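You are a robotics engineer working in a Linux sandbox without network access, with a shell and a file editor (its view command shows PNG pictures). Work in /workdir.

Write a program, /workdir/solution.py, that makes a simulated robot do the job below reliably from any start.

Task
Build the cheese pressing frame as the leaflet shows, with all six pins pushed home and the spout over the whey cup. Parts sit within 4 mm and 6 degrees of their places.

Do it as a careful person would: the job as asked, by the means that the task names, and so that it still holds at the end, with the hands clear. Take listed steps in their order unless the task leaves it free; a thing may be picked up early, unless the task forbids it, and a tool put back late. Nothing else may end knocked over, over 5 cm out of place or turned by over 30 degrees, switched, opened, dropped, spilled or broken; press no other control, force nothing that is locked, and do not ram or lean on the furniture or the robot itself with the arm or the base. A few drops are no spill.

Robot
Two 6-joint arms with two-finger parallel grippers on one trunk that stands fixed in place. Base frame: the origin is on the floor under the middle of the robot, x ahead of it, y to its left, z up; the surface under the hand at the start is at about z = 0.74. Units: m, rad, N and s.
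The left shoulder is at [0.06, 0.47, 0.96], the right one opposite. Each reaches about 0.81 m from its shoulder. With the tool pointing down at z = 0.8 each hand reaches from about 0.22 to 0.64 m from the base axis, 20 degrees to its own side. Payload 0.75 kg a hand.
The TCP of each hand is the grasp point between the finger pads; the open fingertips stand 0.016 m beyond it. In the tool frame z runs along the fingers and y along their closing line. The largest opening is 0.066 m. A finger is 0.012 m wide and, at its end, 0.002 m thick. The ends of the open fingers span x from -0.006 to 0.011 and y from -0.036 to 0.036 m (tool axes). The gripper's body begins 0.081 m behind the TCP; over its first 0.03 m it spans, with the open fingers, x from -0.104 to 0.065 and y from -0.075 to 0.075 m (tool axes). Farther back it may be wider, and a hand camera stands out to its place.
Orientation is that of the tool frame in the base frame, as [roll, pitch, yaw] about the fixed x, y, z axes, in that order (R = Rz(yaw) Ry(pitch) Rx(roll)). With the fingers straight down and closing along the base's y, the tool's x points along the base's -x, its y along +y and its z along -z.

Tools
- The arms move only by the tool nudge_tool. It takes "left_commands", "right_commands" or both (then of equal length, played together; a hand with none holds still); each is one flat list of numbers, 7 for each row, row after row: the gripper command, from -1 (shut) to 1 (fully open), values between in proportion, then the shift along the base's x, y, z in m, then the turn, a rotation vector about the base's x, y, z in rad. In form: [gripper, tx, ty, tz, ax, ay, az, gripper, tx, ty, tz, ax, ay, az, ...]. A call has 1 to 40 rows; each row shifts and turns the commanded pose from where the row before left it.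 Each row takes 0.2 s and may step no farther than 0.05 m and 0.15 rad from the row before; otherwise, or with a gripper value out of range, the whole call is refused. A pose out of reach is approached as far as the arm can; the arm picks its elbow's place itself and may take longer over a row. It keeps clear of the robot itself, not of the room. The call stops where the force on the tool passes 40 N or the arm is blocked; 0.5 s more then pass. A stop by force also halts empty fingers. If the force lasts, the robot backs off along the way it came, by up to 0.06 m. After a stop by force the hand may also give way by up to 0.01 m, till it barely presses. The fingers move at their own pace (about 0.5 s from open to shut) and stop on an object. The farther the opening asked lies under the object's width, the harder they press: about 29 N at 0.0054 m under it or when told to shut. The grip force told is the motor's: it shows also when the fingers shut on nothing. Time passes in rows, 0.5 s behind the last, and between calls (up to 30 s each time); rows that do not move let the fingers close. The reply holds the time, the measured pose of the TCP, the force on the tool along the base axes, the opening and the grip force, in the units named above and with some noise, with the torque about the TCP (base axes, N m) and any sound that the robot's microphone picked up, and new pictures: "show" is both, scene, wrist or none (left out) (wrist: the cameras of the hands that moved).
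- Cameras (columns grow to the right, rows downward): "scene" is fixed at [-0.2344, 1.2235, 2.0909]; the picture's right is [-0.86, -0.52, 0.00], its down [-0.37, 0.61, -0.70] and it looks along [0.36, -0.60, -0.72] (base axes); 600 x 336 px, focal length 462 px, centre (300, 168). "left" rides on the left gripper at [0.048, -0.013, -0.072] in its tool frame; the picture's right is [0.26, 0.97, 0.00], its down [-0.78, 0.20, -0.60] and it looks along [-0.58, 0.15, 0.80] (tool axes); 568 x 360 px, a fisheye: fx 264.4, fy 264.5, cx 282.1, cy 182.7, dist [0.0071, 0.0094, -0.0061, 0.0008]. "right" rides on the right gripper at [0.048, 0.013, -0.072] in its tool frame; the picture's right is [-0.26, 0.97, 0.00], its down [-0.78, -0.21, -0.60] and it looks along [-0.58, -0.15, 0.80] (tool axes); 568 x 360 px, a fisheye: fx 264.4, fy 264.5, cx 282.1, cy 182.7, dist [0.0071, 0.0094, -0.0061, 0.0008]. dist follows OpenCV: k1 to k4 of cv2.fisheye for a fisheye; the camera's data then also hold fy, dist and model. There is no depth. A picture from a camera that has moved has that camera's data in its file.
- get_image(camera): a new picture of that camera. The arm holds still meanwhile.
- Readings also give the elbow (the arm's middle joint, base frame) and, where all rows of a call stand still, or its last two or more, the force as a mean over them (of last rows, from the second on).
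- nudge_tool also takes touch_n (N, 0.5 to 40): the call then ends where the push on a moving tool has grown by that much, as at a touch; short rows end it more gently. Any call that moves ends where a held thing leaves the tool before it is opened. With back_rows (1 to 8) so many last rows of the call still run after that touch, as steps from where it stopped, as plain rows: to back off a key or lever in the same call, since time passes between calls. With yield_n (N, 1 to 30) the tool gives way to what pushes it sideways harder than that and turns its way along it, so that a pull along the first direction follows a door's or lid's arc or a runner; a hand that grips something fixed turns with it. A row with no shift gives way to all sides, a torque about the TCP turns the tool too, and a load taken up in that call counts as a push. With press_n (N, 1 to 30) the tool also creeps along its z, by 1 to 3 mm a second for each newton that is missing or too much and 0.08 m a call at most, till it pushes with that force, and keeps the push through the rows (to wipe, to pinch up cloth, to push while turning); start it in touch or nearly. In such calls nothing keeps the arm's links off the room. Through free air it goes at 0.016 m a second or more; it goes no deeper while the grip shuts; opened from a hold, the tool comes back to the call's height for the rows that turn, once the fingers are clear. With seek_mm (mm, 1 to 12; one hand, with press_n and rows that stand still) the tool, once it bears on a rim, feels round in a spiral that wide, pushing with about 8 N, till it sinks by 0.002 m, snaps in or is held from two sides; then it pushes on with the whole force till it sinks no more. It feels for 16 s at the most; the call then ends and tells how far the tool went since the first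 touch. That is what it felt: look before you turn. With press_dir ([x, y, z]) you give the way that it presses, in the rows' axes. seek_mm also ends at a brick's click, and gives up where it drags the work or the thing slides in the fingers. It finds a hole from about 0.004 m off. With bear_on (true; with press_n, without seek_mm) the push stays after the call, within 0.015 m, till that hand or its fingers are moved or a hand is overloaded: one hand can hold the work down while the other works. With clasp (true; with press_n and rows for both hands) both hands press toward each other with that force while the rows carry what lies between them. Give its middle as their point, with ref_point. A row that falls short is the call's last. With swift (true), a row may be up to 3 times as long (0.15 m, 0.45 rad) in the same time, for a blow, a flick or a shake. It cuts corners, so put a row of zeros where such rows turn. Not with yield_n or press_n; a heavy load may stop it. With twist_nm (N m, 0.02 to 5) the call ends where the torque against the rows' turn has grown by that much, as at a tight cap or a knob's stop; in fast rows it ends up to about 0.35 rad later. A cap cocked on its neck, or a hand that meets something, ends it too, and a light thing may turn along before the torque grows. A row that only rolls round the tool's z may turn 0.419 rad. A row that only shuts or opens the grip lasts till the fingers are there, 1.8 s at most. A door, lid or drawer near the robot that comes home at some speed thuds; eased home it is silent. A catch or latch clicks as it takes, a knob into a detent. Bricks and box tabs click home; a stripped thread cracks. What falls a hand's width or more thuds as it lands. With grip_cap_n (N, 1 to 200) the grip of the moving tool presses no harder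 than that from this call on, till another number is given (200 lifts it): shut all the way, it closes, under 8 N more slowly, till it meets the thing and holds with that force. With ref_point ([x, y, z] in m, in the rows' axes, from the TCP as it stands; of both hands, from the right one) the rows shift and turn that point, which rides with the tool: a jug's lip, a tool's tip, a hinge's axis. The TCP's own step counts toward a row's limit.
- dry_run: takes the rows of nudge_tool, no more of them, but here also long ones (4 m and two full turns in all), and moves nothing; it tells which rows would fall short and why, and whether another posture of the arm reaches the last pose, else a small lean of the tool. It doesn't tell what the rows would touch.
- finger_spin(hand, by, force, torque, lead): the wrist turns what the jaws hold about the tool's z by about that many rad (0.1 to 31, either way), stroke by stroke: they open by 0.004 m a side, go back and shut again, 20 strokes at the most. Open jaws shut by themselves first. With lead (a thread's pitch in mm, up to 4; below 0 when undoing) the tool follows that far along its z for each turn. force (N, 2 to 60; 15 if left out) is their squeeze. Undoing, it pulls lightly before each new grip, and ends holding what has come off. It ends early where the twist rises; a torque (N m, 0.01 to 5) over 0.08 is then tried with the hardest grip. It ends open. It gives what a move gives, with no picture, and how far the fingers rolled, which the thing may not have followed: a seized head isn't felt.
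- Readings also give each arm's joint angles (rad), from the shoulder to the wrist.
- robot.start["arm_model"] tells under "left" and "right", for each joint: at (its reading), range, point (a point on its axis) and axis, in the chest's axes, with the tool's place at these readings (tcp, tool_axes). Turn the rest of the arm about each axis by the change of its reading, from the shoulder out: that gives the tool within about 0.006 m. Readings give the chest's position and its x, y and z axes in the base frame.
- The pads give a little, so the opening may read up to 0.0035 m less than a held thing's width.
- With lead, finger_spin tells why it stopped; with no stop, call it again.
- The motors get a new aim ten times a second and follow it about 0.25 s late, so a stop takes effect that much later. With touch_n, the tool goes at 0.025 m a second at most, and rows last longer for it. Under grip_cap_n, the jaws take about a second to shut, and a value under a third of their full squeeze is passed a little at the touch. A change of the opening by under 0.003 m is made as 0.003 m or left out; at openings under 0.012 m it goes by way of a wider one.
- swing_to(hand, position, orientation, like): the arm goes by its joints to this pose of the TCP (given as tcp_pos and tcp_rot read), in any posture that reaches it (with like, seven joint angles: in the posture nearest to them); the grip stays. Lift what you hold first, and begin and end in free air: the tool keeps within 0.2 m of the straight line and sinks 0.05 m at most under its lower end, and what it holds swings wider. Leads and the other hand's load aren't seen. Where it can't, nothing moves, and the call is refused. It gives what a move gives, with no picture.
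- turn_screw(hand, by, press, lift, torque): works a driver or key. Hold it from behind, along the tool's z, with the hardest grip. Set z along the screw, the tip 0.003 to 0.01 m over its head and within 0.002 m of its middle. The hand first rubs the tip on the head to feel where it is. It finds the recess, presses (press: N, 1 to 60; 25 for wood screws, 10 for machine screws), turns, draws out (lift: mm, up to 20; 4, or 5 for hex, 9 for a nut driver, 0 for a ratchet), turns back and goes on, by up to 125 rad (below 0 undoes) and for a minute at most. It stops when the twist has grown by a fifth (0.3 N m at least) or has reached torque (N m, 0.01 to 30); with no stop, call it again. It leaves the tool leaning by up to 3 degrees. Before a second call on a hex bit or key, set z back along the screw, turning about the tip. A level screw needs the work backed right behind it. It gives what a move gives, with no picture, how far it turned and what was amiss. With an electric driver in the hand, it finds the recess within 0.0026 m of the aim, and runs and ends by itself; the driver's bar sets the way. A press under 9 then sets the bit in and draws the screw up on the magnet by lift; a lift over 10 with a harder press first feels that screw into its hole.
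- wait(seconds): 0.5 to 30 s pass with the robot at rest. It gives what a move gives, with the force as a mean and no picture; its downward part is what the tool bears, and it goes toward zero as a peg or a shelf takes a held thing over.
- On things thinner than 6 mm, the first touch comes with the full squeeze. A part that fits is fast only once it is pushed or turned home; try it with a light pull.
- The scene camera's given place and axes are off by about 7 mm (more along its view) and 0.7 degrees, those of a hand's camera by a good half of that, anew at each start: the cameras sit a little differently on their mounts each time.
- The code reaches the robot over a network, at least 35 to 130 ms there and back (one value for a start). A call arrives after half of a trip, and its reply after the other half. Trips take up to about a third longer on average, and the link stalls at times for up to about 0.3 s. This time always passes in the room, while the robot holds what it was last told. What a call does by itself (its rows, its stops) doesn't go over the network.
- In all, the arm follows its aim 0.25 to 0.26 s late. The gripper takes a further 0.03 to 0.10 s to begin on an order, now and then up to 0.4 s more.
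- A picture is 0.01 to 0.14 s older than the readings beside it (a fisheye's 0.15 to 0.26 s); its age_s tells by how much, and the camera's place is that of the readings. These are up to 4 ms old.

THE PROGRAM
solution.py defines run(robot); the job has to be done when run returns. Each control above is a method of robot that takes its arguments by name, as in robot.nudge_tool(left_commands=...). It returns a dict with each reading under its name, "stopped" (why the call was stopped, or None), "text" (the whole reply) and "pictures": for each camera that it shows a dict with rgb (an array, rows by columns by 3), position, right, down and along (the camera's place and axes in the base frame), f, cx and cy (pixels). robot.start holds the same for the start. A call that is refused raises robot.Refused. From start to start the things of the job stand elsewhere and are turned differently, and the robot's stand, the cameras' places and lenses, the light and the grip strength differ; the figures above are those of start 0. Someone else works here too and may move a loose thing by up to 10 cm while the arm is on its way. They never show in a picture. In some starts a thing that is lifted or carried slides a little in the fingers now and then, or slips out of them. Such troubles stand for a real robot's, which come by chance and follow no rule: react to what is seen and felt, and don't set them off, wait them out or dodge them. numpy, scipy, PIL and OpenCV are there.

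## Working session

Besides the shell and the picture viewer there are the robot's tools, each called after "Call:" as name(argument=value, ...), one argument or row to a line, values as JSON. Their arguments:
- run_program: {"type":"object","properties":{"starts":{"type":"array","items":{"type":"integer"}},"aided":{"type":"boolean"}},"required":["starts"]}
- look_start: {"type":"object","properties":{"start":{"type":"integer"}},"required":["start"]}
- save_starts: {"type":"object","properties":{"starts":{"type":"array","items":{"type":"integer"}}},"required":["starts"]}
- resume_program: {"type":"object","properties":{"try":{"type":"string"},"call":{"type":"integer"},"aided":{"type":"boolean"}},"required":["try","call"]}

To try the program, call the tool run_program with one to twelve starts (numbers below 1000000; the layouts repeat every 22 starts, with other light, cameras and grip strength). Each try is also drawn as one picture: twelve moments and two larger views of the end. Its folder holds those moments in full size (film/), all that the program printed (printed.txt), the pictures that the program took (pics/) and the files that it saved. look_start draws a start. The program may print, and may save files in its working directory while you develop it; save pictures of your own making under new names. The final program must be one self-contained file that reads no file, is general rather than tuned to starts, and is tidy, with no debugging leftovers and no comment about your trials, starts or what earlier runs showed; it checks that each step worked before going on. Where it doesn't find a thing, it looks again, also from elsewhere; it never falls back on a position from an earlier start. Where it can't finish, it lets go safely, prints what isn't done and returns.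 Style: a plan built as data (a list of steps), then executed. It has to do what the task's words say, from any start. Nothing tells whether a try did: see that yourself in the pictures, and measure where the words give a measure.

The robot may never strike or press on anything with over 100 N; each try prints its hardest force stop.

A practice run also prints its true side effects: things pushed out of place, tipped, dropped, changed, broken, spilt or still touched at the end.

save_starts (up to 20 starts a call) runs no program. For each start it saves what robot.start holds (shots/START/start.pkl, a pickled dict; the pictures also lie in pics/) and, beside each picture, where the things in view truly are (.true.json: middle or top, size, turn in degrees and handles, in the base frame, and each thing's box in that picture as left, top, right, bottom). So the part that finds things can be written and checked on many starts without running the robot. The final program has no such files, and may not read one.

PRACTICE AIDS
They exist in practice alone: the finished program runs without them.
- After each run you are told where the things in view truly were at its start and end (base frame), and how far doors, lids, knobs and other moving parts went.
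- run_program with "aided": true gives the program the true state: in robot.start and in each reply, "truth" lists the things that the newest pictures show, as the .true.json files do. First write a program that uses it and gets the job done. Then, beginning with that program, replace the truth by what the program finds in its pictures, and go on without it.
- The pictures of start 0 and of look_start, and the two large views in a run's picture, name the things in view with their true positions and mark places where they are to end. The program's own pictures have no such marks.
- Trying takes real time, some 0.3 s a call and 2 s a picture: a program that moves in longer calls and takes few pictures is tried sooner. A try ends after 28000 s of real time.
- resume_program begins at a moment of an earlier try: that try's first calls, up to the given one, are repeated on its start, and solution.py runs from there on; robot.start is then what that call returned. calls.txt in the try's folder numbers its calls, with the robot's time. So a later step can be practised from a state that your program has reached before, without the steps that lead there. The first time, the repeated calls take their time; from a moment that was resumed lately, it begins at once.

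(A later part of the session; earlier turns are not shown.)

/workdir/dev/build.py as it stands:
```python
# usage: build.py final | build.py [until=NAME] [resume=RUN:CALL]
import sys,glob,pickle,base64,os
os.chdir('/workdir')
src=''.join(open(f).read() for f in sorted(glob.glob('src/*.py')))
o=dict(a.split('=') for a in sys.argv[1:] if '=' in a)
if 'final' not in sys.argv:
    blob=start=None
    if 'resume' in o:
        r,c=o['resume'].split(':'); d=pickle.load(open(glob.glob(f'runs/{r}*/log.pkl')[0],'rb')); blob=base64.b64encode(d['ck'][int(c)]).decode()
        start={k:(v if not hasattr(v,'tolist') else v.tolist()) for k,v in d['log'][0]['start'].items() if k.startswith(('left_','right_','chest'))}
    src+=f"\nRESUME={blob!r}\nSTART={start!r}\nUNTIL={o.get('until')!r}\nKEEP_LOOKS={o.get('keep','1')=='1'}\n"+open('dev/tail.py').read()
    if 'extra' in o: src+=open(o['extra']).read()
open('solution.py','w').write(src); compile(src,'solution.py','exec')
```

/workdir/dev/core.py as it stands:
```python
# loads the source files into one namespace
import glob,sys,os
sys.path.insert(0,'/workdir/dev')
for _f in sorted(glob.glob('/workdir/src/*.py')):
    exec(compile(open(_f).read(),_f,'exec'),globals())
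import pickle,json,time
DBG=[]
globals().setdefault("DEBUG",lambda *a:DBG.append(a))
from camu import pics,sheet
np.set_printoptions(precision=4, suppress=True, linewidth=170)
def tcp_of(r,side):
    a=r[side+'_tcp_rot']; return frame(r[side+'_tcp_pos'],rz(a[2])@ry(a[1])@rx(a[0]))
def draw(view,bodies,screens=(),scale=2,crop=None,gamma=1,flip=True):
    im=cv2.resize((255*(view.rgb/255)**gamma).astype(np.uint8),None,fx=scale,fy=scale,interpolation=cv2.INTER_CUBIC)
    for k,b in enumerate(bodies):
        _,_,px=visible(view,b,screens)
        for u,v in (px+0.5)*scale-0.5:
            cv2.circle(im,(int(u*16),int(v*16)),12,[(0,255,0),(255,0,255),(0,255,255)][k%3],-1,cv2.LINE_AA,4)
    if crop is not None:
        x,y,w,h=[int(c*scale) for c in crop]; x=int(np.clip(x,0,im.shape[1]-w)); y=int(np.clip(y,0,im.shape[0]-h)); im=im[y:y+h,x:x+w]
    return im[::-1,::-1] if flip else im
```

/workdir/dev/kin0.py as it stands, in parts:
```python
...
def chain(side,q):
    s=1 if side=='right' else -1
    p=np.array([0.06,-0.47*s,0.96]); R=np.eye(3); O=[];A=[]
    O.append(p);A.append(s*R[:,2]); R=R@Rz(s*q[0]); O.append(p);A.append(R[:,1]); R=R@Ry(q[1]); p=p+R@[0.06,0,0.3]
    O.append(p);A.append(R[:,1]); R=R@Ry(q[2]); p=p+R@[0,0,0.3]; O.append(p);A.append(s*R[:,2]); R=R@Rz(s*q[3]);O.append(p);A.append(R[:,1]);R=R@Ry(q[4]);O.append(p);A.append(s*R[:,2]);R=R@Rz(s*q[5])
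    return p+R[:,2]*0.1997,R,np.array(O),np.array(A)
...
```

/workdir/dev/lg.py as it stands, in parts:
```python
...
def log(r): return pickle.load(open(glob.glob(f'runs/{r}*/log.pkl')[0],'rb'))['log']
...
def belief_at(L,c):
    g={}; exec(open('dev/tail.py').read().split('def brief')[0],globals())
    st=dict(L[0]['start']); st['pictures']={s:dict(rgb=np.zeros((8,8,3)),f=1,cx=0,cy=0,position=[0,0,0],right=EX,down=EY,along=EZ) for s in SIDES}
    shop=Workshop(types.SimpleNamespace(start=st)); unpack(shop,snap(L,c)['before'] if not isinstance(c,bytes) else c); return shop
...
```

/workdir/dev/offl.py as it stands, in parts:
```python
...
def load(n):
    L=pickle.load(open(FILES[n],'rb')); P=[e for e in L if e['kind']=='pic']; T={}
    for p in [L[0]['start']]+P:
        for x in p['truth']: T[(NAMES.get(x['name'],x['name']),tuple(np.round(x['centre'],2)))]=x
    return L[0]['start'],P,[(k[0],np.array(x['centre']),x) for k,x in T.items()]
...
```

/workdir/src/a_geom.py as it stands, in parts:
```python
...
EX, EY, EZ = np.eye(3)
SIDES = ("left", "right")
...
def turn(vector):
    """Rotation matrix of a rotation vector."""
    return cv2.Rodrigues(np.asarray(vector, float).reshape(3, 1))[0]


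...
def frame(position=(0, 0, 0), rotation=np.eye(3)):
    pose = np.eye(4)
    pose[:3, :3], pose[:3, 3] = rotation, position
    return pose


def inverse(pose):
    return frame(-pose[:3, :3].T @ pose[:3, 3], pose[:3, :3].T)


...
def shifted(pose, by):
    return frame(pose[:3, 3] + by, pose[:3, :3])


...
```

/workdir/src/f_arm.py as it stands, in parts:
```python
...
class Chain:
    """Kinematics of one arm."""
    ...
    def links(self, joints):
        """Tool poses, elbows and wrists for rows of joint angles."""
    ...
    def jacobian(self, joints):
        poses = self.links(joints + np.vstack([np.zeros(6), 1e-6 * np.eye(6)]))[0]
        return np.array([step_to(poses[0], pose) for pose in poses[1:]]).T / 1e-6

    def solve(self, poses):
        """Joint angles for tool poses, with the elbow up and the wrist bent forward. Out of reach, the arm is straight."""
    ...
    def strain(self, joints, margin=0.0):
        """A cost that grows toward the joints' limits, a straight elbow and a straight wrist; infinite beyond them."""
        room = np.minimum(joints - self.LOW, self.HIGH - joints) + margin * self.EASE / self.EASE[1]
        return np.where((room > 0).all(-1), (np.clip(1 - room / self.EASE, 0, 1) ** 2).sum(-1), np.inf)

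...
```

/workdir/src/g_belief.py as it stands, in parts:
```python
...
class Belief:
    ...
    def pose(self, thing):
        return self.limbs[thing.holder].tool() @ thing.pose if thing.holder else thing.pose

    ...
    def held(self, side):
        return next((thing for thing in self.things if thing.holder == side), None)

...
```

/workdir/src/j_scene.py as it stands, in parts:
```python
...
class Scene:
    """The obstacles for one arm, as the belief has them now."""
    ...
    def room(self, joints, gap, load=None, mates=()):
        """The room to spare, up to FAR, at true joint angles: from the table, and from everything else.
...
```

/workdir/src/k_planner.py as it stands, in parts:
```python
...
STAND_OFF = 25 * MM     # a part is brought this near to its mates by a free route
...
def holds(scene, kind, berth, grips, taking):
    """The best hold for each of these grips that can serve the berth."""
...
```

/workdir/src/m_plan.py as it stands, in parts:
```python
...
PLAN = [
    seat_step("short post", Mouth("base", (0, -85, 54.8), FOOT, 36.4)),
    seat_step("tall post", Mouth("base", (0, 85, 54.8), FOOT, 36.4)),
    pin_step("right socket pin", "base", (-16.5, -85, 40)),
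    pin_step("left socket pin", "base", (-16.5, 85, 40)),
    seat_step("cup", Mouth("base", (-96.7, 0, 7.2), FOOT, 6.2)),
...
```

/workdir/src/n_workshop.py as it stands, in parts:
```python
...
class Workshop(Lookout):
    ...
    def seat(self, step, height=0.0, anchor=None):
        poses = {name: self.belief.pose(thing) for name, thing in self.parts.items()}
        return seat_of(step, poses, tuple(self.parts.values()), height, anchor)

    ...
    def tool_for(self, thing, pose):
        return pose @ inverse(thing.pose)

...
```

```bash
cd /workdir && cut -c1-200 runs/025*/trace.txt | head -130
```

```text
190 ==== STEP left socket pin call 190
190 next_move pin -> move pin 0.4 
190 take pin right c0.2+0.0 w16 gap36 z[ 50   0 -87] x[-87   0 -50] at[-16   0  12]
192  jaws 66.0m -> None 66.1
193  look r 7 dtool [-0.5 -0.3 -0.3]
194  jaws 35.8m -> None 36.1
195  glide  -> None err[-1.  -1.1 -2.3 -0.4  0.5 -0.1] F[-3.8 -2.1  3.5]
196  look r 5 dtool [-1.1 -0.4 -0.6]
197  glide  -> None err[ 0.2  0.7  0.5  0.4 -0.2  0.1] F[-0.9 -1.3  3.9]
198  steer  -> None err[-0.2 -0.5 -0.5  0.3 -0.3  0.1] F[-3.2 -1.2  2.8]
199  steer  -> None err[-0.4 -0.2  0.3  0.3 -0.2  0.2] F[-3.6 -1.4  3.6]
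200  jaws 0.0m -> None 14.6
201  jaws 0.0m -> None 14.6
202  glide  -> None err[ 0.3  0.2  1.  -0.1  0.1 -0.2] F[ 4.5  2.4 -4.5]
203  look r 7 held:True dtool [-0.5  0.4 -1.3] dheld [-0.9  0.2 -0.8 -0.1 -0.5 -0.2]
203 fit 
203  bring 
205   look r 5 -pin held:False dtool [-0.3  1.   0.3] dheld [-0.   0.   0.1  0.   0.   0. ]
205  /bring -> right c0.2+0.0 w16 gap24 z[ 49   0 -87] x[-87   0 -49] at[-16   0  11] 
205  enter 
206   glide  -> None err[ 0.1 -2.7 -5.4 -0.6  0.1 -0.3] F[ 0.1 -0.4 -4.5]
207   look r 6 held:True dtool [-0.6  0.1 -0.4] dheld [ 0.4  0.2 -0.7 -0.1  0.1 -0.2]
208   glide  -> None err[-0.  -1.1 -1.4 -0.2  0.3  0.4] F[-2.  -3.   1.3]
209    steer  -> None err[0.4 1.2 3.1 0.2 0.1 0.5] F[-3.  -8.2  0.1]
209   move_to 45.5m -> -0.4m 
210    steer  -> None err[0.3 1.  3.7 0.3 0.  0.4] F[-3.9 -9.6  2.8]
210   move_to 42.5m -> -0.3m 
211    steer  -> None err[-3.1  1.6 -0.5  0.3  0.3  0.5] F[-3.6 -9.1  2.9]
211   move_to 32.0m -> 3.1m 
212   steer  -> None err[-0.1  0.4  0.2  0.4  0.2  0.5] F[-3.3 -9.9  3. ]
212  move_to 19.1m -> 0.1m 
213   steer  -> None err[-2.4  0.7  0.5  0.6  0.3  0.8] F[ -4.3 -11.1   3.3]
213  move_to 3.2m -> 2.4m 
214   steer  -> None err[-4.4  1.1  0.4  0.4  0.6  0.6] F[ -9.3 -16.6   6.1]
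214  move_to -3.0m -> 4.5m 
216  jaws 23.8m -> None 23.5
217  glide  -> None err[-0.2  0.1 -3.2  0.1  0.  -0.1] F[ 4.9 10.2 -3. ]
218  look r 7 dtool [-0.3  0.9 -0. ]
218  poke 
219   jaws 0.0m -> None 0.0
220   glide  -> None err[ 0.5 -0.8  3.3  0.  -0.5  0.1] F[-4.1 -9.   2.8]
221   steer  -> None err[-0.6  0.5 -0.2  0.1  0.   0.3] F[ -4.1 -10.    2.3]
222   steer  -> None err[-3.6  1.2 -0.8  0.1  0.1  0.6] F[-5.2 -9.7  3. ]
223   glide  -> None err[-0.4 -0.9 -5.5 -0.4 -0.3  0.2] F[ 5.1 12.8 -4.5]
224   glide  -> None err[ 0.6 -0.4  1.2  0.2 -0.2 -0.2] F[ 4.  11.7 -5. ]
225   jaws 33.0m -> None 33.0
226   look r 7 dtool [-0.3  0.7 -0.3]
226  /poke -> None off[-3.4 -0.1  1.8] rot[ 0.1 -0.8 -0.1] h3.4
226 /fit -> None off[-3.4 -0.1  1.8] rot[ 0.1 -0.8 -0.1] h3.4
226 ==== STEP cup call 226
226 next_move cup -> move cup 0.4 
226 take cup left c0.0+0.0 w43 gap63 z[  0  21 -98] x[ 0 98 21] at[ 0 -5 26]
230  jaws 66.0m -> None 65.5
231  look l 9 dtool [ 0.7  0.3 -0.7]
232  jaws 63.4m -> None 65.5
233  glide  -> None err[ 0.   1.4 -0.3  0.  -0.1  0.1] F[ 0.6 -1.3  1.6]
234  look l 7 dtool [-0.1  0.3 -0.1]
235  glide  -> None err[-2.1  0.3 -0.1 -0.2  0.2 -0. ] F[ 1.1 -0.9  3.1]
236  steer  -> None err[-0.4  0.2  0.3 -0.3  0.4 -0. ] F[ 1.4 -2.   2.3]
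237  steer  -> None err[ 0.6  0.   0.2 -0.3  0.4  0.1] F[ 0.7 -1.2  2.8]
238  jaws 0.0m -> None 41.7
239  jaws 0.0m -> None 41.7
240  glide  -> None err[ 0.9 -1.   1.1  0.  -0.2  0.3] F[ 0.1  0.1 -4.9]
241  look l 8 held:True dtool [-0.2  0.1  0. ] dheld [-0.3  0.2  0.  -0.6 -0.  -0.1]
241 fit 
241  bring 
243   look l 6 held:True dtool [ 0.6  0.2 -0.1] dheld [ 0.1 -0.1 -0.3  0.1 -0.1  0. ]
243  /bring -> left c0.7+0.0 w43 gap51 z[ -1  21 -98] x[ 0 98 21] at[ 0 -3 25] 
243  enter 
244   glide  -> None err[-1.2  0.2 -1.   0.2  0.3  0.3] F[ 4.2 -8.1 -3.8]
245   look l 4 held:True dtool [0.  0.5 0. ] dheld [ 0. -0. -0.  0. -0.  0.]
246   glide  -> None err[ 0.4 -0.3  0.9 -0.3 -0.3 -0.2] F[ 1.  -1.9  2. ]
247    steer  -> None err[ 0.5 -0.4  1.2 -0.4 -0.3 -0.2] F[ 1.  -1.4  2.6]
247   move_to 11.7m -> 1.2m 
248    steer  -> None err[-0.5  1.1 -0.6 -0.4 -0.3 -0.1] F[ 0.9 -1.1  1.2]
248   move_to 8.7m -> -0.6m 
249   steer  -> None err[ 0.2 -1.1  5.4  0.2 -0.2 -0.2] F[-7.9 11.8 10.6]
249  move_to -3.0m -> 5.4m 
251  jaws 51.4m -> None 51.5
252  glide  -> None err[ 1.4 -0.9 -3.2  0.2  0.1  0.3] F[ 0.7  0.6 -5. ]
253  look l 9 dtool [ 0.   0.6 -0.2]
253 /fit -> None off[-0.8 -0.9  2.7] rot[-0.   0.2 -0.2] h2.7
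253 ==== STEP dish call 253
253 next_move dish -> move dish 0.6 
253 take dish right c0.0+0.1 w4 gap24 z[ 43  25 -87] x[75 43 50] at[-32  37  24]
258  jaws 66.0m -> None 66.1
259  look r 5 dtool [-0.1  0.9 -0.7]
260  jaws 23.7m -> None 23.8
261  glide  -> None err[-0.2 -1.1  0.1 -0.3  0.1 -0.2] F[ 2.7 -0.3  1.1]
262  look r 3 dtool [ 0.2 -1.4 -0.7]
263  glide  -> None err[-0.9  0.2 -0.2  0.1 -0.1  0.3] F[0.7 0.1 2.9]
264  steer  -> None err[-0.  -0.2 -0.1  0.1 -0.   0.3] F[ 1.6 -0.7  2.3]
265  steer  -> None err[ 0.2  0.  -0.3  0.1 -0.   0.3] F[0.9 0.4 2.7]
266  jaws 0.0m -> None 1.7
267  jaws 0.0m -> None 1.7
268  glide  -> None err[-2.2 -1.3 -4.9 -0.4  0.7 -0.1] F[ 9.2  3.9 -5.7]
269  look r 4 held:True dtool [ 0.3 -0.9 -0.3] dheld [-0.5 -0.  -1.2 -0.6 -0.3  0.2]
269 fit 
269  bring 
269  /bring !! Setback('the right arm has no free route')
269 /fit !! Setback('the right arm has no free route')
270 jaws 0.0m -> None 1.7
270 next_move dish -> move dish 0.6 
270 fit 
270  bring 
270  /bring !! Setback('the right arm has no free route')
270 /fit !! Setback('the right arm has no free route')
271 jaws 0.0m -> None 1.7
271 next_move dish -> move dish 0.6 
271 fit 
271  bring 
271  /bring !! Setback('the right arm has no free route')
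271 /fit !! Setback('the right arm has no free route')
272 jaws 0.0m -> None 1.7
272 next_move dish -> move dish 0.6 
272 fit 
272  bring 
272  /bring !! Setback('the right arm has no free route')
272 /fit !! Setback('the right arm has no free route')
273 jaws 0.0m -> None 1.7
273 next_move dish -> move dish 0.6 
273 fit 
273  bring 
273  /bring !! Setback('the right arm has no free route')
273 /fit !! Setback('the right arm has no free route')
274 jaws 0.0m -> None 1.7
274 next_move dish -> move dish 0.6 
274 fit 
274  bring 
274  /bring !! Setback('the right arm has no free route')
```

View /workdir/runs/025_start33/film.png

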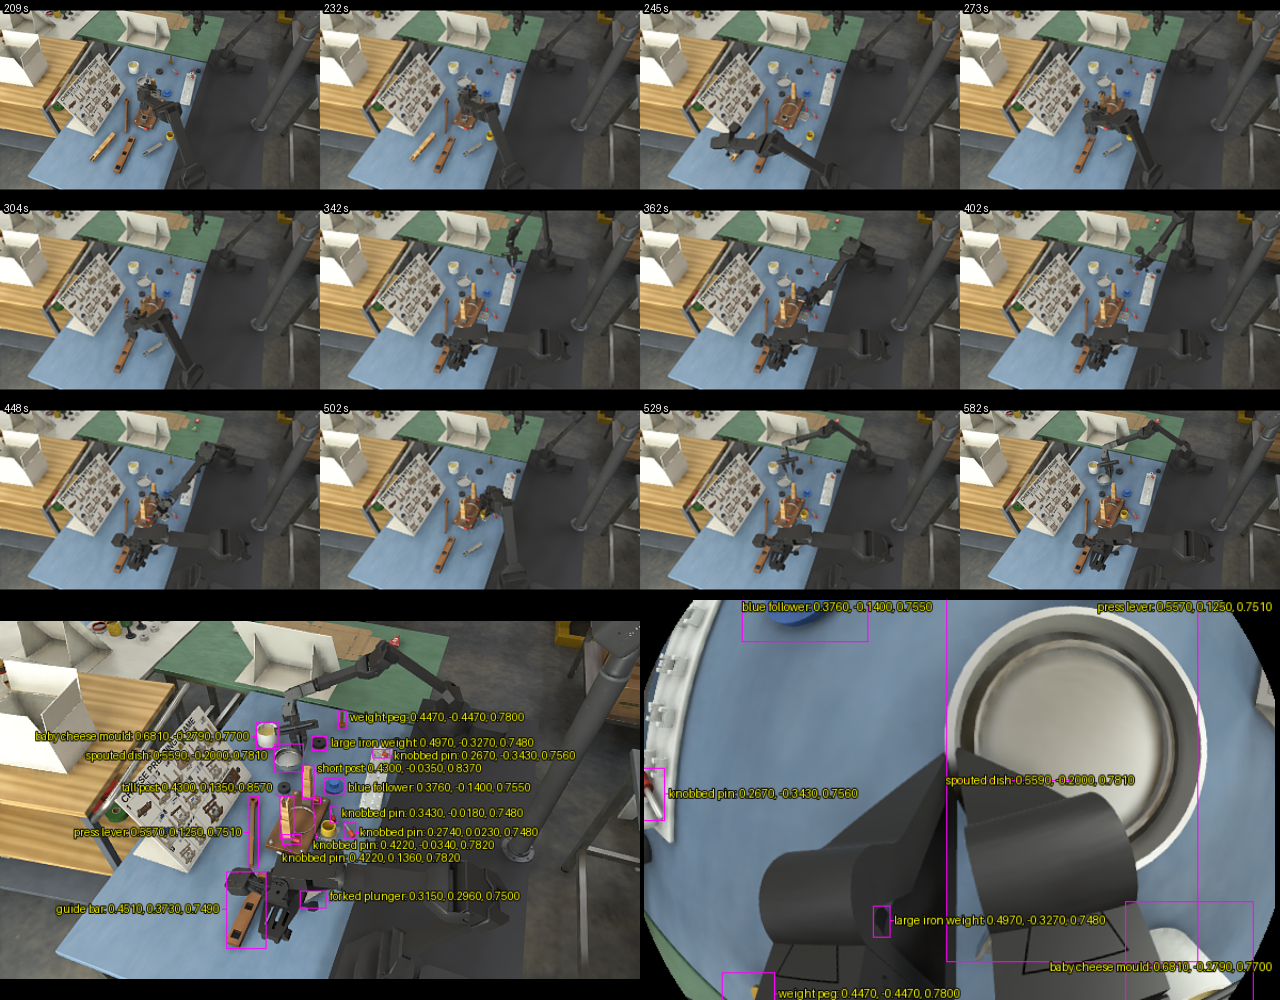

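```bash
cd /workdir && cat > dev/fol.py <<'E'
from lg import *
L=log(sys.argv[1]); a,b=int(sys.argv[2]),int(sys.argv[3])
f=lambda v:' '.join(f'{1000*x:5.1f}' for x in v)
for e in L:
    if e['kind']=='drive' and a<=e['call']<=b:
        print(e['call'],e['n'],'B     ' if e['ways'] is None else ''.join('-0+'[int(w)+1] for w in e['ways']),'dq',f(np.clip(e['q1']-e['q0'],-.0999,.0999)),'| aim-q',f(e['aim']-e['q1']),'| dcentre',f(e['centre1']-e['centre0']))
E
python dev/fol.py 025 195 270; cat > dev/t.py <<'E'
from lg import *
d=pickle.load(open(glob.glob('runs/025*/log.pkl')[0],'rb')); shop=belief_at(d['log'],d['ck'][279]); b=shop.belief
th=b.held('right'); step=PLAN[5]; berth=shop.seat(step)
grip = replace(th.grip, tool=inverse(th.pose)); hold=holds(Scene(b,'right',alone=True),th.kind,berth,[grip],False)[grip]
T=shop.tool_for(th,shifted(berth.pose,(berth.depth+STAND_OFF)*berth.way)); l=b.limbs['right']; q=l.chain.solve(T)[0]
np.set_printoptions(precision=3,suppress=True); print(l.joints,q,hold.cost); sc=Scene(b,'right'); P=np.linspace(l.joints+l.offsets,q,12)
print(sc.room(P,l.gap,(th.kind,th.pose))); print((l.chain.links(P)[0]@th.pose)[:,2,2])
up=shifted(T,0.1*EZ); P=l.chain.solve(np.array([shifted(T,z*EZ) for z in np.arange(0,.2,.02)])); print(sc.room(P,l.gap,(th.kind,th.pose)), l.chain.strain(P))
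E
python dev/t.py; python -c "
import json,glob
j=json.load(open(glob.glob('/workdir/shots/22/pics/*scene.true.json')[0]))
for t in (j if isinstance(j,list) else j.get('things',j)): print(t.get('name'),t.get('size'))"
```

```text
195 9 -+---+ dq -67.3  99.9  -0.6 -99.9 -98.7  99.9 | aim-q  -9.3  13.7 -15.9   0.4 -15.0  -3.7 | dcentre   1.2  -9.0   3.5  -8.8  -3.4   9.8
197 3 -+---+ dq -15.7  26.9  -5.3 -70.4 -20.9  62.8 | aim-q  -8.9  16.9 -19.3  10.3  -8.8 -13.9 | dcentre   0.5   3.2  -3.4   9.9   6.2 -10.2
198 2 -+---+ dq -14.0  26.4  -1.3 -51.2 -12.8  43.6 | aim-q  -8.2  15.4 -19.8  12.8  -8.9 -16.1 | dcentre   0.6  -1.5  -0.6   2.5  -0.1  -2.2
199 1 -+---+ dq  -5.6  10.6  -3.4 -15.6  -4.6   9.3 | aim-q  -8.1  16.8 -20.9  11.0  -8.6 -11.5 | dcentre   0.1   1.4  -1.1  -1.8   0.3   4.6
202 6 0-+++- dq   0.1 -93.2   1.7  99.9  37.9 -99.9 | aim-q  -5.4  -7.8  -2.6   7.1  -5.0  -8.1 | dcentre   0.0   2.0   2.7  -9.9  -4.8   9.1
204 39 ++-+-- dq  99.9  99.9 -99.9  99.9 -30.3 -99.9 | aim-q  -1.2   2.5 -26.7  38.4  -2.4 -39.8 | dcentre   1.3 -16.3  -8.5  31.2  11.0 -31.8
206 5 ---++- dq -18.9   0.7 -26.4  48.6  12.7 -67.2 | aim-q  -6.7 -31.5 -26.9  40.1  -0.6 -43.8 | dcentre   0.1  -7.3  -0.3   1.7  -6.6  -4.0
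208 4 -+-++- dq -13.1   1.6 -18.0  36.6  -4.4 -48.1 | aim-q  -3.3  -3.7 -30.8  22.7   4.8 -23.3 | dcentre   3.4   1.2  -3.9 -17.3   5.4  20.5
209 1 -+-++- dq  -5.7   0.2 -14.2  10.6   1.9 -16.5 | aim-q  -3.5  -0.2 -30.8  28.4   8.3 -28.4 | dcentre  -0.2   3.5  -0.0   5.7   3.5  -5.1
210 1 -+-+0- dq  -4.3   2.1  -5.4   1.7  -0.1  -4.3 | aim-q  -3.7   5.3 -31.1  28.5   4.3 -28.4 | dcentre  -0.2   5.6  -0.2   0.1   0.0  -0.0
211 3 B      dq -13.0  19.8 -27.3  26.3  -1.3 -34.6 | aim-q  -8.4   5.0 -31.4  26.5   3.2 -30.4 | dcentre   0.0   0.0   0.0   0.0   0.0   0.0
212 4 B      dq -27.8  17.4 -37.4  41.5  -0.3 -61.5 | aim-q  -4.0   4.8 -29.5  25.1   7.2 -26.1 | dcentre   0.0   0.0   0.0   0.0   0.0   0.0
213 4 B      dq -23.9  21.3 -44.9  49.0   5.0 -68.1 | aim-q  -6.3   9.5 -37.9  26.8  13.6 -28.3 | dcentre   0.0   0.0   0.0   0.0   0.0   0.0
214 2 B      dq  -6.7  11.8 -28.1  26.1  15.9 -28.0 | aim-q  -9.9  10.1 -35.7  22.2   5.0 -29.7 | dcentre   0.0   0.0   0.0   0.0   0.0   0.0
215 1 B      dq   1.0   0.6  -1.6  -3.0   2.2  11.0 | aim-q  -1.9  -8.5 -21.7  28.6   1.9 -36.6 | dcentre   0.0   0.0   0.0   0.0   0.0   0.0
217 12 +-+--+ dq  29.4 -99.9  99.9 -80.3 -36.9  99.9 | aim-q   1.0 -29.1 -11.2  28.6   1.9 -33.6 | dcentre  -0.8  -7.8   4.3   6.1   2.0 -10.8
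220 10 ++--++ dq  20.4  99.9 -99.9 -27.8   9.2  39.2 | aim-q   0.2   5.3 -33.6  43.1  10.7 -42.7 | dcentre  -0.9   7.8  -6.8  14.6   0.3  -9.1
221 3 -+-+0- dq -17.1  24.4 -39.6  47.1   2.3 -55.9 | aim-q  -3.7   3.9 -28.3  27.4   7.7 -32.7 | dcentre   1.7  -1.4   5.3 -21.8   0.0  15.6
222 3 B      dq -12.9  14.2 -27.9  32.0   3.0 -44.1 | aim-q  -9.5   2.9 -27.9  27.2   8.3 -33.8 | dcentre   0.0   0.0   0.0   0.0   0.0   0.0
223 3 +-+--+ dq  14.5  -3.7  27.4 -38.9  -9.5  42.1 | aim-q   0.6 -31.9 -13.7  36.3   6.5 -35.0 | dcentre  -1.3  -9.2  -1.0  14.9   4.2  -7.8
224 7 +-+--+ dq  17.6 -99.9  99.9 -57.1 -18.7  74.9 | aim-q   0.7 -30.0 -14.7  45.1   6.9 -45.2 | dcentre   0.1   1.9  -1.0   8.8   0.4 -10.3
228 54 --+++- dq -99.9 -99.9  99.9  99.9  99.9 -99.9 | aim-q  10.3  -4.2   9.7 -12.3  -0.6   5.0 | dcentre  15.2  25.8  24.4 -63.4 -15.9  55.8
229 34 ++---- dq  99.9  99.9 -99.9 -99.9 -99.9 -99.9 | aim-q  19.8  25.8  -9.4 -31.8 -30.6  35.3 | dcentre -11.7   4.8 -25.0  -6.1   5.9   5.8
233 7 -++--+ dq -25.1  69.5  27.6 -17.0 -99.9  47.1 | aim-q  15.7  27.9   0.6 -29.0 -26.0  38.0 | dcentre   1.5   2.0  -5.6   2.8   4.7  -2.9
235 3 -+++-- dq  -1.7  20.8  10.5   8.8 -34.2  -9.0 | aim-q  14.2  31.1  -5.8 -29.7 -20.9  36.6 | dcentre  -1.5   3.3  -6.4  -6.7   5.1   4.2
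236 2 -++0-- dq  -7.0  15.9   1.5  -0.2 -17.3  -5.2 | aim-q  13.4  32.3  -6.9 -33.2 -21.6  37.8 | dcentre  -0.8   1.2  -1.0   0.0  -0.7   1.3
237 1 -++0-0 dq  -3.8  10.4   0.3   0.2 -10.8  -1.8 | aim-q  14.9  32.1  -5.5 -35.1 -22.7  39.4 | dcentre   1.5  -0.3   1.3   0.0  -1.0   0.0
240 6 0--++- dq   0.3 -62.7  -9.8   4.0  71.7  -3.2 | aim-q  17.5   5.0 -15.1 -27.4 -19.4  30.8 | dcentre   0.0  -0.5   6.1   2.3  -5.2  -7.0
242 17 ++--+- dq  47.7  99.9 -99.9 -99.9  99.9 -99.9 | aim-q  12.4   3.5   9.0 -26.3 -43.8  25.3 | dcentre  -8.1 -28.1  24.0   7.0 -24.4  -5.5
244 3 --++-+ dq  -5.1  -6.4  27.9   5.7 -44.2   5.3 | aim-q   6.1 -27.2  28.9 -24.2 -59.1  28.7 | dcentre  -0.7  -4.1   4.3  -3.9  -6.9  -2.1
246 3 -++--+ dq  -0.1   1.4   9.3  -8.1 -25.1   2.0 | aim-q   5.8   4.2  22.9 -26.8 -50.8  27.7 | dcentre  -0.3   4.8  -6.0   3.4   8.4  -1.0
247 1 0++--+ dq  -0.5   4.4   3.4  -0.1  -9.8   1.4 | aim-q   7.1   5.9  24.4 -27.9 -51.5  29.7 | dcentre   0.0   1.7   1.4  -1.1  -0.8   2.0
248 1 0++--+ dq  -0.0   4.2  10.3  -0.8 -13.0   4.2 | aim-q   8.2   7.6  18.8 -28.2 -48.6  29.0 | dcentre   0.0   1.7  -5.6  -0.3   2.9  -0.7
249 3 B      dq   2.3  25.4 -27.8  -2.0  12.8  -0.2 | aim-q   5.8  15.2   8.6 -25.7 -56.7  28.0 | dcentre   0.0   0.0   0.0   0.0   0.0   0.0
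250 1 B      dq  -0.2   0.4  -0.3   2.6   1.0  -2.3 | aim-q   8.8  -6.1  11.3 -27.8 -45.4  28.5 | dcentre   0.0   0.0   0.0   0.0   0.0   0.0
252 12 +--++- dq  21.1 -71.9 -68.1  15.5  99.9  -9.7 | aim-q  13.4 -33.3  19.0 -22.8 -47.4  22.2 | dcentre   2.0 -14.2  15.8  -0.6  -7.2  -1.2
255 47 --++++ dq -99.9 -99.9  99.9  99.9  99.9  99.9 | aim-q  21.4  -6.5  32.6 -22.2 -26.6  32.9 | dcentre  13.5  26.8  -1.9   0.6  20.8   5.1
257 41 ++-+-+ dq  99.9  99.9 -99.9  99.9 -45.6  99.9 | aim-q   0.3  10.3 -28.4   9.3  11.9  -2.3 | dcentre -15.6 -12.1 -22.5  21.6  20.9 -13.0
261 5 ++++-- dq  13.5  16.3  36.2  30.8 -67.9 -36.1 | aim-q   0.2  11.3 -13.4  13.8  10.2 -14.8 | dcentre  -0.0   1.0  -0.6   4.5  -1.6  -6.9
263 3 ++++-- dq  12.9  12.9   8.0   6.4 -20.9 -19.5 | aim-q  -0.6  13.0 -18.0  13.0  11.9  -8.2 | dcentre  -0.8   1.7  -4.6  -0.8   1.6   6.6
264 2 ++++-- dq   4.7  10.8   0.5   3.3 -10.9  -1.6 | aim-q  -0.1  12.2 -17.2  12.3  10.8  -8.1 | dcentre   0.5  -0.8   0.7  -0.6  -1.1   0.1
265 1 ++++-- dq   3.8   5.8   1.7   1.5  -8.3  -0.1 | aim-q  -0.3  10.9 -15.6  12.8  10.6  -9.1 | dcentre  -0.2  -1.4   1.7   0.4  -0.1  -0.9
268 6 0-+-++ dq   0.1 -38.3   4.6  -8.3  40.8  27.7 | aim-q  -3.2 -24.6 -16.5  10.1  16.1  -9.4 | dcentre   0.0  -8.8  -0.9   3.4  -2.9  -6.0
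[0.323 0.937 1.063 0.494 1.335 1.164] [ 1.107  0.962  0.939 -0.385  0.819 -2.351] 0.5599005311732472
(array([ 0.027,  0.018,  0.009, -0.   , -0.009, -0.015, -0.019, -0.018, -0.012,  0.001,  0.022,  0.03 ]), array([ 0.026,  0.014,  0.014,  0.001, -0.002, -0.009, -0.01 , -0.016, -0.016, -0.011, -0.01 ,  0.011]))
[1.    0.98  0.933 0.877 0.829 0.801 0.801 0.829 0.878 0.934 0.981 1.   ]
(array([0.03, 0.03, 0.03, 0.03, 0.03, 0.03, 0.03, 0.03, 0.03, 0.03]), array([0.011, 0.011, 0.012, 0.013, 0.023, 0.025, 0.026, 0.026, 0.027, 0.03 ])) [0.    0.    0.002 0.01  0.031 0.073 0.151 0.29  0.54    inf]Traceback (most recent call last):
  File "<string>", line 3, in <module>
    j=json.load(open(glob.glob('/workdir/shots/22/pics/*scene.true.json')[0]))
                     ~~~~~~~~~~~~~~~~~~~~~~~~~~~~~~~~~~~~~~~~~~~~~~~~~~~~^^^
IndexError: list index out of range
```

```bash
cd /workdir && ls runs | tr '\n' ' '; ls shots | head -3; ls shots/$(ls shots | head -1) shots/$(ls shots | head -1)/pics 2>/dev/null; cat > dev/band.py <<'E'
from lg import *
np.set_printoptions(precision=2,suppress=True,linewidth=200)
from scipy.optimize import least_squares
def feats(ch,q):
    Q=q+np.vstack([np.zeros(6),1e-6*np.eye(6)]); P,e,w=ch.links(Q)
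    Z=np.c_[e[:,2],w[:,2],P[:,2,3]-w[:,2],P[:,2,0]*0.1]
    return (Z[1:]-Z[0])/1e-6   # 6 x 4
rows=[]
for run in sys.argv[1:]:
    for e in log(run):
        if e['kind']=='follow' and not e['bearing']:
            rows.append((e['side'],e['aim1'],e['q1'],np.sign(e['aim1']-e['goal']-e['centre0'])*(np.abs(e['q1']-e['q0'])>0.004),e['call']))
        if e['kind']=='drive' and e['ways'] is not None: rows.append((e['side'],e['aim'],e['q1'],e['ways']*(np.abs(e['q1']-e['q0'])>0.004),e['call']))
for s in SIDES:
    R=[r for r in rows if r[0]==s]; ch=Chain(s,np.array([0,0,.9601])); print(s,len(R))
    if len(R)<20: continue
    G=np.array([feats(ch,r[2]) for r in R]); W=np.array([r[3] for r in R]); Q=np.array([r[2] for r in R]); A=np.array([ch.pose(r[1]) for r in R])
    def model(x):
        P=A@frame(rotation=turn(x[3:6]*1e-3)); P[:,:3,3]+=x[:3]*1e-3
        slack=(ch.solve(P)-Q)*1e3; g=G@np.r_[x[6],1,x[7],x[8]]
        return slack-(x[9:15]*g+W*(x[15:21]+x[21:27]*np.abs(g)))-np.r_[0,x[27:29],0,0,0],g
    f=lambda x:np.r_[(model(x)[0]*np.abs(W)/[1.5,2,2,5,3,5]).ravel(),x[21:27]/30,x[9:15]/300,x[27:29]/3,(x[6:9]-[1,.3,0])/.5]
    x=least_squares(f,np.r_[np.zeros(6),1,.3,0,np.zeros(20)],loss='soft_l1').x
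    r,g=model(x); print(' off',x[:6],'mass',x[6:9],'\n sag',x[9:15],'\n play',x[15:21],'+',x[21:27],'c',x[27:29],'\n res',np.sqrt((r**2*np.abs(W)).sum(0)/np.abs(W).sum(0)),'g',g.min(0),g.max(0))
E
python dev/band.py 015 017 025
```

```text
002_start1 003_start0 004_start17 005_start17 006_start0 006_start1 007_start3 009_start23 010_start22 010_start24 010_start25 010_start26 010_start27 010_start28 010_start29 010_start30 010_start31 010_start32 011_start33 011_start34 011_start35 011_start36 011_start37 011_start38 011_start39 011_start40 011_start41 012_start33 013_start33 014_start33 015_start33 016_start33 017_start33 018_start33 019_start33 020_start33 021_start33 022_start33 023_start33 024_start33 025_start33 0
1
10
shots/0:
pics
start.pkl

shots/0/pics:
000_left.json
000_left.png
000_left.true.json
000_right.json
000_right.png
000_right.true.json
000_scene.json
000_scene.png
000_scene.true.json
left 92
 off [  0.24   0.63  10.18  21.4  -12.37   0.66] mass [0.22 0.82 0.02] 
 sag [ 0.   45.95 17.89 58.11 25.07  8.35] 
 play [1.99 7.63 5.46 2.09 2.32 1.88] + [ 0.   12.42  5.83  6.68  2.64 -0.05] c [ 6.5  -3.68] 
 res [1.96 2.34 4.11 3.85 3.49 4.42] g [ 0.   -0.64 -0.36 -0.1  -0.03 -0.  ] [ 0.   -0.19 -0.15  0.11  0.11  0.  ]
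right 72
 off [  0.71   0.04   5.16  -9.27 -13.4    0.34] mass [ 1.25  0.35 -0.04] 
 sag [ -0.    29.08  31.48 153.18  38.88   5.48] 
 play [2.51 5.01 6.73 0.62 2.71 0.67] + [  0.    12.8    1.86   3.74 -12.31  -1.74] c [ 2.62 -1.08] 
 res [1.8  2.03 3.05 5.43 2.98 5.73] g [ 0.   -0.95 -0.32 -0.04 -0.03 -0.  ] [ 0.   -0.12 -0.07  0.04  0.04  0.  ]
```

```bash
cd /workdir && cat > dev/x3.py <<'E'

def run(robot):
    def show(r): print(r['clock'], r['left_tcp_pos'], r['left_tcp_rot'], r['left_wrist_force'], r['left_joint angles'], (r['stopped'] or '')[-70:])
    def go(rows, **kw): r = robot.nudge_tool(left_commands=[float(v) for row in rows for v in (1, *row, 0, 0, 0)], **kw); show(r); return r
    go([(0.03, 0.0, 0)] * 7)
    go([(0, 0, -0.005)] * 8)
    go([(0, 0, 0.005)] * 8)
    go([(0, 0, -0.005)] * 8)
    go([(0, 0, 0.005)] * 8, touch_n=0.5)
    go([(0, 0, 0)])
    go([(0, 0, 0.005)] * 8)
    go([(0, 0, -0.005)] * 8)
    go([(0.04, 0, 0)] * 10)
    go([(0, 0, 0)])
    go([(-0.01, 0, 0)] * 5)
    go([(0, 0, 0.005)] * 8)
    go([(0, 0, -0.005)] * 8)
E
sed -i 's/go(\[(0.03, 0.0, 0)\] \* 7)/go([(0, 0, 0.02)] * 3); go([(0.02, 0.02, 0)] * 8)/' dev/x3.py; python dev/build.py extra=dev/x3.py; python -c "
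import json,glob
j=json.load(open('/workdir/shots/0/pics/000_scene.true.json'))
for t in (j if isinstance(j,list) else j.get('things',j)): print(t.get('name'),t.get('size'),end='; ')"
```

```text
tall post [0.026, 0.026, 0.195]; short post [0.026, 0.026, 0.155]; spouted dish [0.1, 0.136, 0.029]; baby cheese mould [0.076, 0.076, 0.06]; blue follower [0.067, 0.067, 0.03]; guide bar [0.22, 0.038, 0.018]; forked plunger [0.02, 0.02, 0.119]; press lever [0.266, 0.032, 0.021]; weight peg [0.03, 0.03, 0.081]; knobbed pin [0.016, 0.062, 0.016]; knobbed pin [0.016, 0.062, 0.016]; knobbed pin [0.016, 0.062, 0.016]; knobbed pin [0.016, 0.062, 0.016]; knobbed pin [0.016, 0.062, 0.016]; knobbed pin [0.016, 0.062, 0.016]; large iron weight [0.054, 0.054, 0.016]; 
```

Call:
run_program(
  starts=[33],
)

```text
start 33: the program ran to its end; ended at 24 s after 14 calls; force stops 0; side effects: none; picture: runs/026_start33/film.png
truly, at the start (base frame, m): tall post middle [0.583, 0.375, 0.753], turned 78.0 degrees; short post middle [0.522, 0.37, 0.753], turned 90.0 degrees; spouted dish middle [0.561, -0.198, 0.754], turned 6.0 degrees; baby cheese mould middle [0.681, -0.279, 0.77], turned 107.0 degrees; blue follower middle [0.376, -0.14, 0.755], turned -164.0 degrees; guide bar middle [0.451, 0.373, 0.749], turned -88.0 degrees; forked plunger middle [0.315, 0.296, 0.75], turned -127.0 degrees; press lever middle [0.557, 0.125, 0.751], turned -67.0 degrees; weight peg middle [0.447, -0.447, 0.78], turned -175.0 degrees; knobbed pin middle [0.424, 0.178, 0.748], turned -96.0 degrees; knobbed pin middle [0.274, 0.023, 0.748], turned -134.0 degrees; knobbed pin middle [0.343, -0.018, 0.748], turned -149.0 degrees; knobbed pin middle [0.26, -0.405, 0.75],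 turned 32.0 degrees; knobbed pin middle [0.267, -0.343, 0.756], turned -104.0 degrees; knobbed pin middle [0.389, -0.362, 0.748], turned -123.0 degrees; large iron weight middle [0.497, -0.327, 0.748], turned -112.0 degrees
truly, at the end (base frame, m): tall post middle [0.583, 0.375, 0.753], turned 78.0 degrees; short post middle [0.522, 0.37, 0.753], turned 90.0 degrees; spouted dish middle [0.561, -0.198, 0.754], turned 6.0 degrees; baby cheese mould middle [0.681, -0.279, 0.77], turned 107.0 degrees; blue follower middle [0.376, -0.14, 0.755], turned -164.0 degrees; guide bar middle [0.451, 0.373, 0.749], turned -88.0 degrees; forked plunger middle [0.315, 0.296, 0.75], turned -127.0 degrees; press lever middle [0.557, 0.125, 0.751], turned -67.0 degrees; weight peg middle [0.447, -0.447, 0.78], turned -175.0 degrees; knobbed pin middle [0.424, 0.178, 0.748], turned -96.0 degrees; knobbed pin middle [0.274, 0.023, 0.748], turned -134.0 degrees; knobbed pin middle [0.343, -0.018, 0.748], turned -149.0 degrees; knobbed pin middle [0.26, -0.405, 0.75], turned 32.0 degrees; knobbed pin middle [0.267, -0.343, 0.756], turned -104.0 degrees; knobbed pin middle [0.389, -0.362, 0.748], turned -123.0 degrees; large iron weight middle [0.497, -0.327, 0.748], turned -112.0 degrees
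1.1 [0.2867, 0.0208, 1.0936] [3.133, -0.007, 3.136] [-2.3, 5.5, -1.1] [1.103, 0.752, 0.0, 0.276, 0.003, 2.124, 1.098] 
3.3 [0.4473, 0.1831, 1.0917] [3.136, -0.018, -3.14] [-7.8, 5.9, -6.2] [0.635, 0.534, 0.0, 0.686, 0.005, 1.941, 0.639] 
5.5 [0.4493, 0.1812, 1.0441] [3.126, -0.03, 3.141] [10.6, -8.0, 4.7] [0.635, 0.497, 0.0, 0.911, 0.005, 1.768, 0.637] 
7.6 [0.4473, 0.1827, 1.0932] [3.138, -0.014, -3.141] [-9.8, 7.2, -5.2] [0.635, 0.534, 0.0, 0.681, 0.007, 1.943, 0.637] 
9.7 [0.449, 0.1811, 1.0441] [3.126, -0.03, 3.142] [11.3, -7.6, 4.0] [0.635, 0.496, 0.0, 0.913, 0.007, 1.766, 0.635] 
10.7 [0.4495, 0.1809, 1.0398] [3.126, -0.03, 3.142] [8.0, -6.2, 2.8] [0.635, 0.496, 0.0, 0.929, 0.007, 1.752, 0.635] ommanded pose now lies on the row's line, as far along as the tool got
11.5 [0.4489, 0.1818, 1.0369] [3.123, -0.03, -3.141] [10.6, -7.8, 2.9] [0.637, 0.49, 0.0, 0.948, 0.002, 1.74, 0.637] 
13.6 [0.4471, 0.1825, 1.0857] [3.132, -0.014, -3.141] [-10.2, 6.2, -5.9] [0.639, 0.52, 0.0, 0.73, 0.002, 1.909, 0.637] 
15.7 [0.4486, 0.1807, 1.0364] [3.122, -0.03, 3.141] [10.9, -7.8, 4.0] [0.639, 0.492, 0.0, 0.946, 0.002, 1.74, 0.639] 
16.9 [0.5071, 0.1828, 1.046] [3.138, -0.011, 3.14] [-4.4, 3.1, -0.8] [0.571, 0.841, 0.0, 0.283, 0.002, 2.03, 0.569] 
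17.6 [0.5071, 0.1828, 1.046] [3.138, -0.011, 3.14] [-4.4, 2.4, -0.9] [0.571, 0.841, 0.0, 0.281, 0.002, 2.032, 0.569] 
19.2 [0.4595, 0.1814, 1.036] [3.124, -0.026, 3.136] [11.3, -8.4, 3.0] [0.625, 0.531, 0.0, 0.883, 0.002, 1.761, 0.62] 
21.3 [0.4574, 0.1828, 1.0857] [3.136, -0.012, 3.136] [-9.9, 7.2, -6.0] [0.625, 0.569, 0.0, 0.644, 0.002, 1.941, 0.62] 
23.5 [0.4596, 0.181, 1.0367] [3.124, -0.028, 3.138] [11.5, -8.0, 3.1] [0.625, 0.532, 0.0, 0.878, 0.002, 1.765, 0.62]
```

```bash
cd /workdir && cat > dev/band.py <<'E'
from lg import *
np.set_printoptions(precision=1,suppress=True,linewidth=200)
from scipy.optimize import least_squares
rows=[]
for run in sys.argv[1:]:
    L=log(run)
    for e in L:
        if e['kind']=='follow' and not e['bearing']:
            rows.append((e['side'],e['aim1'],e['q1'],np.sign(e['aim1']-e['goal']-e['centre0'])*(np.abs(e['q1']-e['q0'])>0.006),e['call']))
        if e['kind']=='drive' and e['ways'] is not None: rows.append((e['side'],e['aim'],e['q1'],e['ways']*(np.abs(e['q1']-e['q0'])>0.006),e['call']))
D={}
for s in SIDES:
    R=[r for r in rows if r[0]==s]; ch=Chain(s,np.array([0,0,.9601]))
    D[s]=ch,np.array([-ch.jacobian(r[2])[2] for r in R]),np.array([r[3] for r in R]),np.array([r[2] for r in R]),np.array([ch.pose(r[1]) for r in R])
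def model(x):
    out=[]
    for i,s in enumerate(SIDES):
        ch,g,W,Q,A=D[s]; o=x[6*i:6*i+6]
        P=A@frame(rotation=turn(o[3:]*1e-3)); P[:,:3,3]+=o[:3]*1e-3
        out.append(((ch.solve(P)-Q)*1e3-(x[12:18]*g+W*(x[18:24]+x[24:30]*np.abs(g)*[0,1,1,0,0,0])))*np.abs(W))
    return np.vstack(out)
f=lambda x:np.r_[(model(x)/[1.5,2,2,5,3,5]).ravel(),x[24:30]/30,x[12:18]/300]
x=least_squares(f,np.zeros(30),loss='soft_l1').x
r=model(x); print(' off',x[:6],x[6:12],'\n sag',x[12:18],'\n play',x[18:24],'+',x[24:30],'\n res',np.sqrt((r**2).sum(0)/(r!=0).sum(0)))
st=log('015')[0]['start']
for s in SIDES:
    ch=D[s][0]; q=np.delete(st[s+'_joint angles'],2); J=ch.jacobian(q); print(s,'start sag',J@(x[12:18]*-J[2]))
E
python dev/band.py 015 017 025
```

```text
 off [  0.1   0.6  10.2  21.4 -12.8   0.5] [  0.4   0.    5.1  -8.8 -13.1   0.5] 
 sag [ -0.  -37.4 -27.6 -46.1 -15.6   0. ] 
 play [2.3 3.1 6.3 1.7 2.4 1.4] + [-0.  21.1  3.2  0.   0.   0. ] 
 res [2.  3.4 3.8 4.8 3.3 5.2]
left start sag [ -0.4   0.7  11.8 -23.9 -12.   -0. ]
right start sag [  0.4   0.2   6.4  10.4 -17.5   0. ]
```

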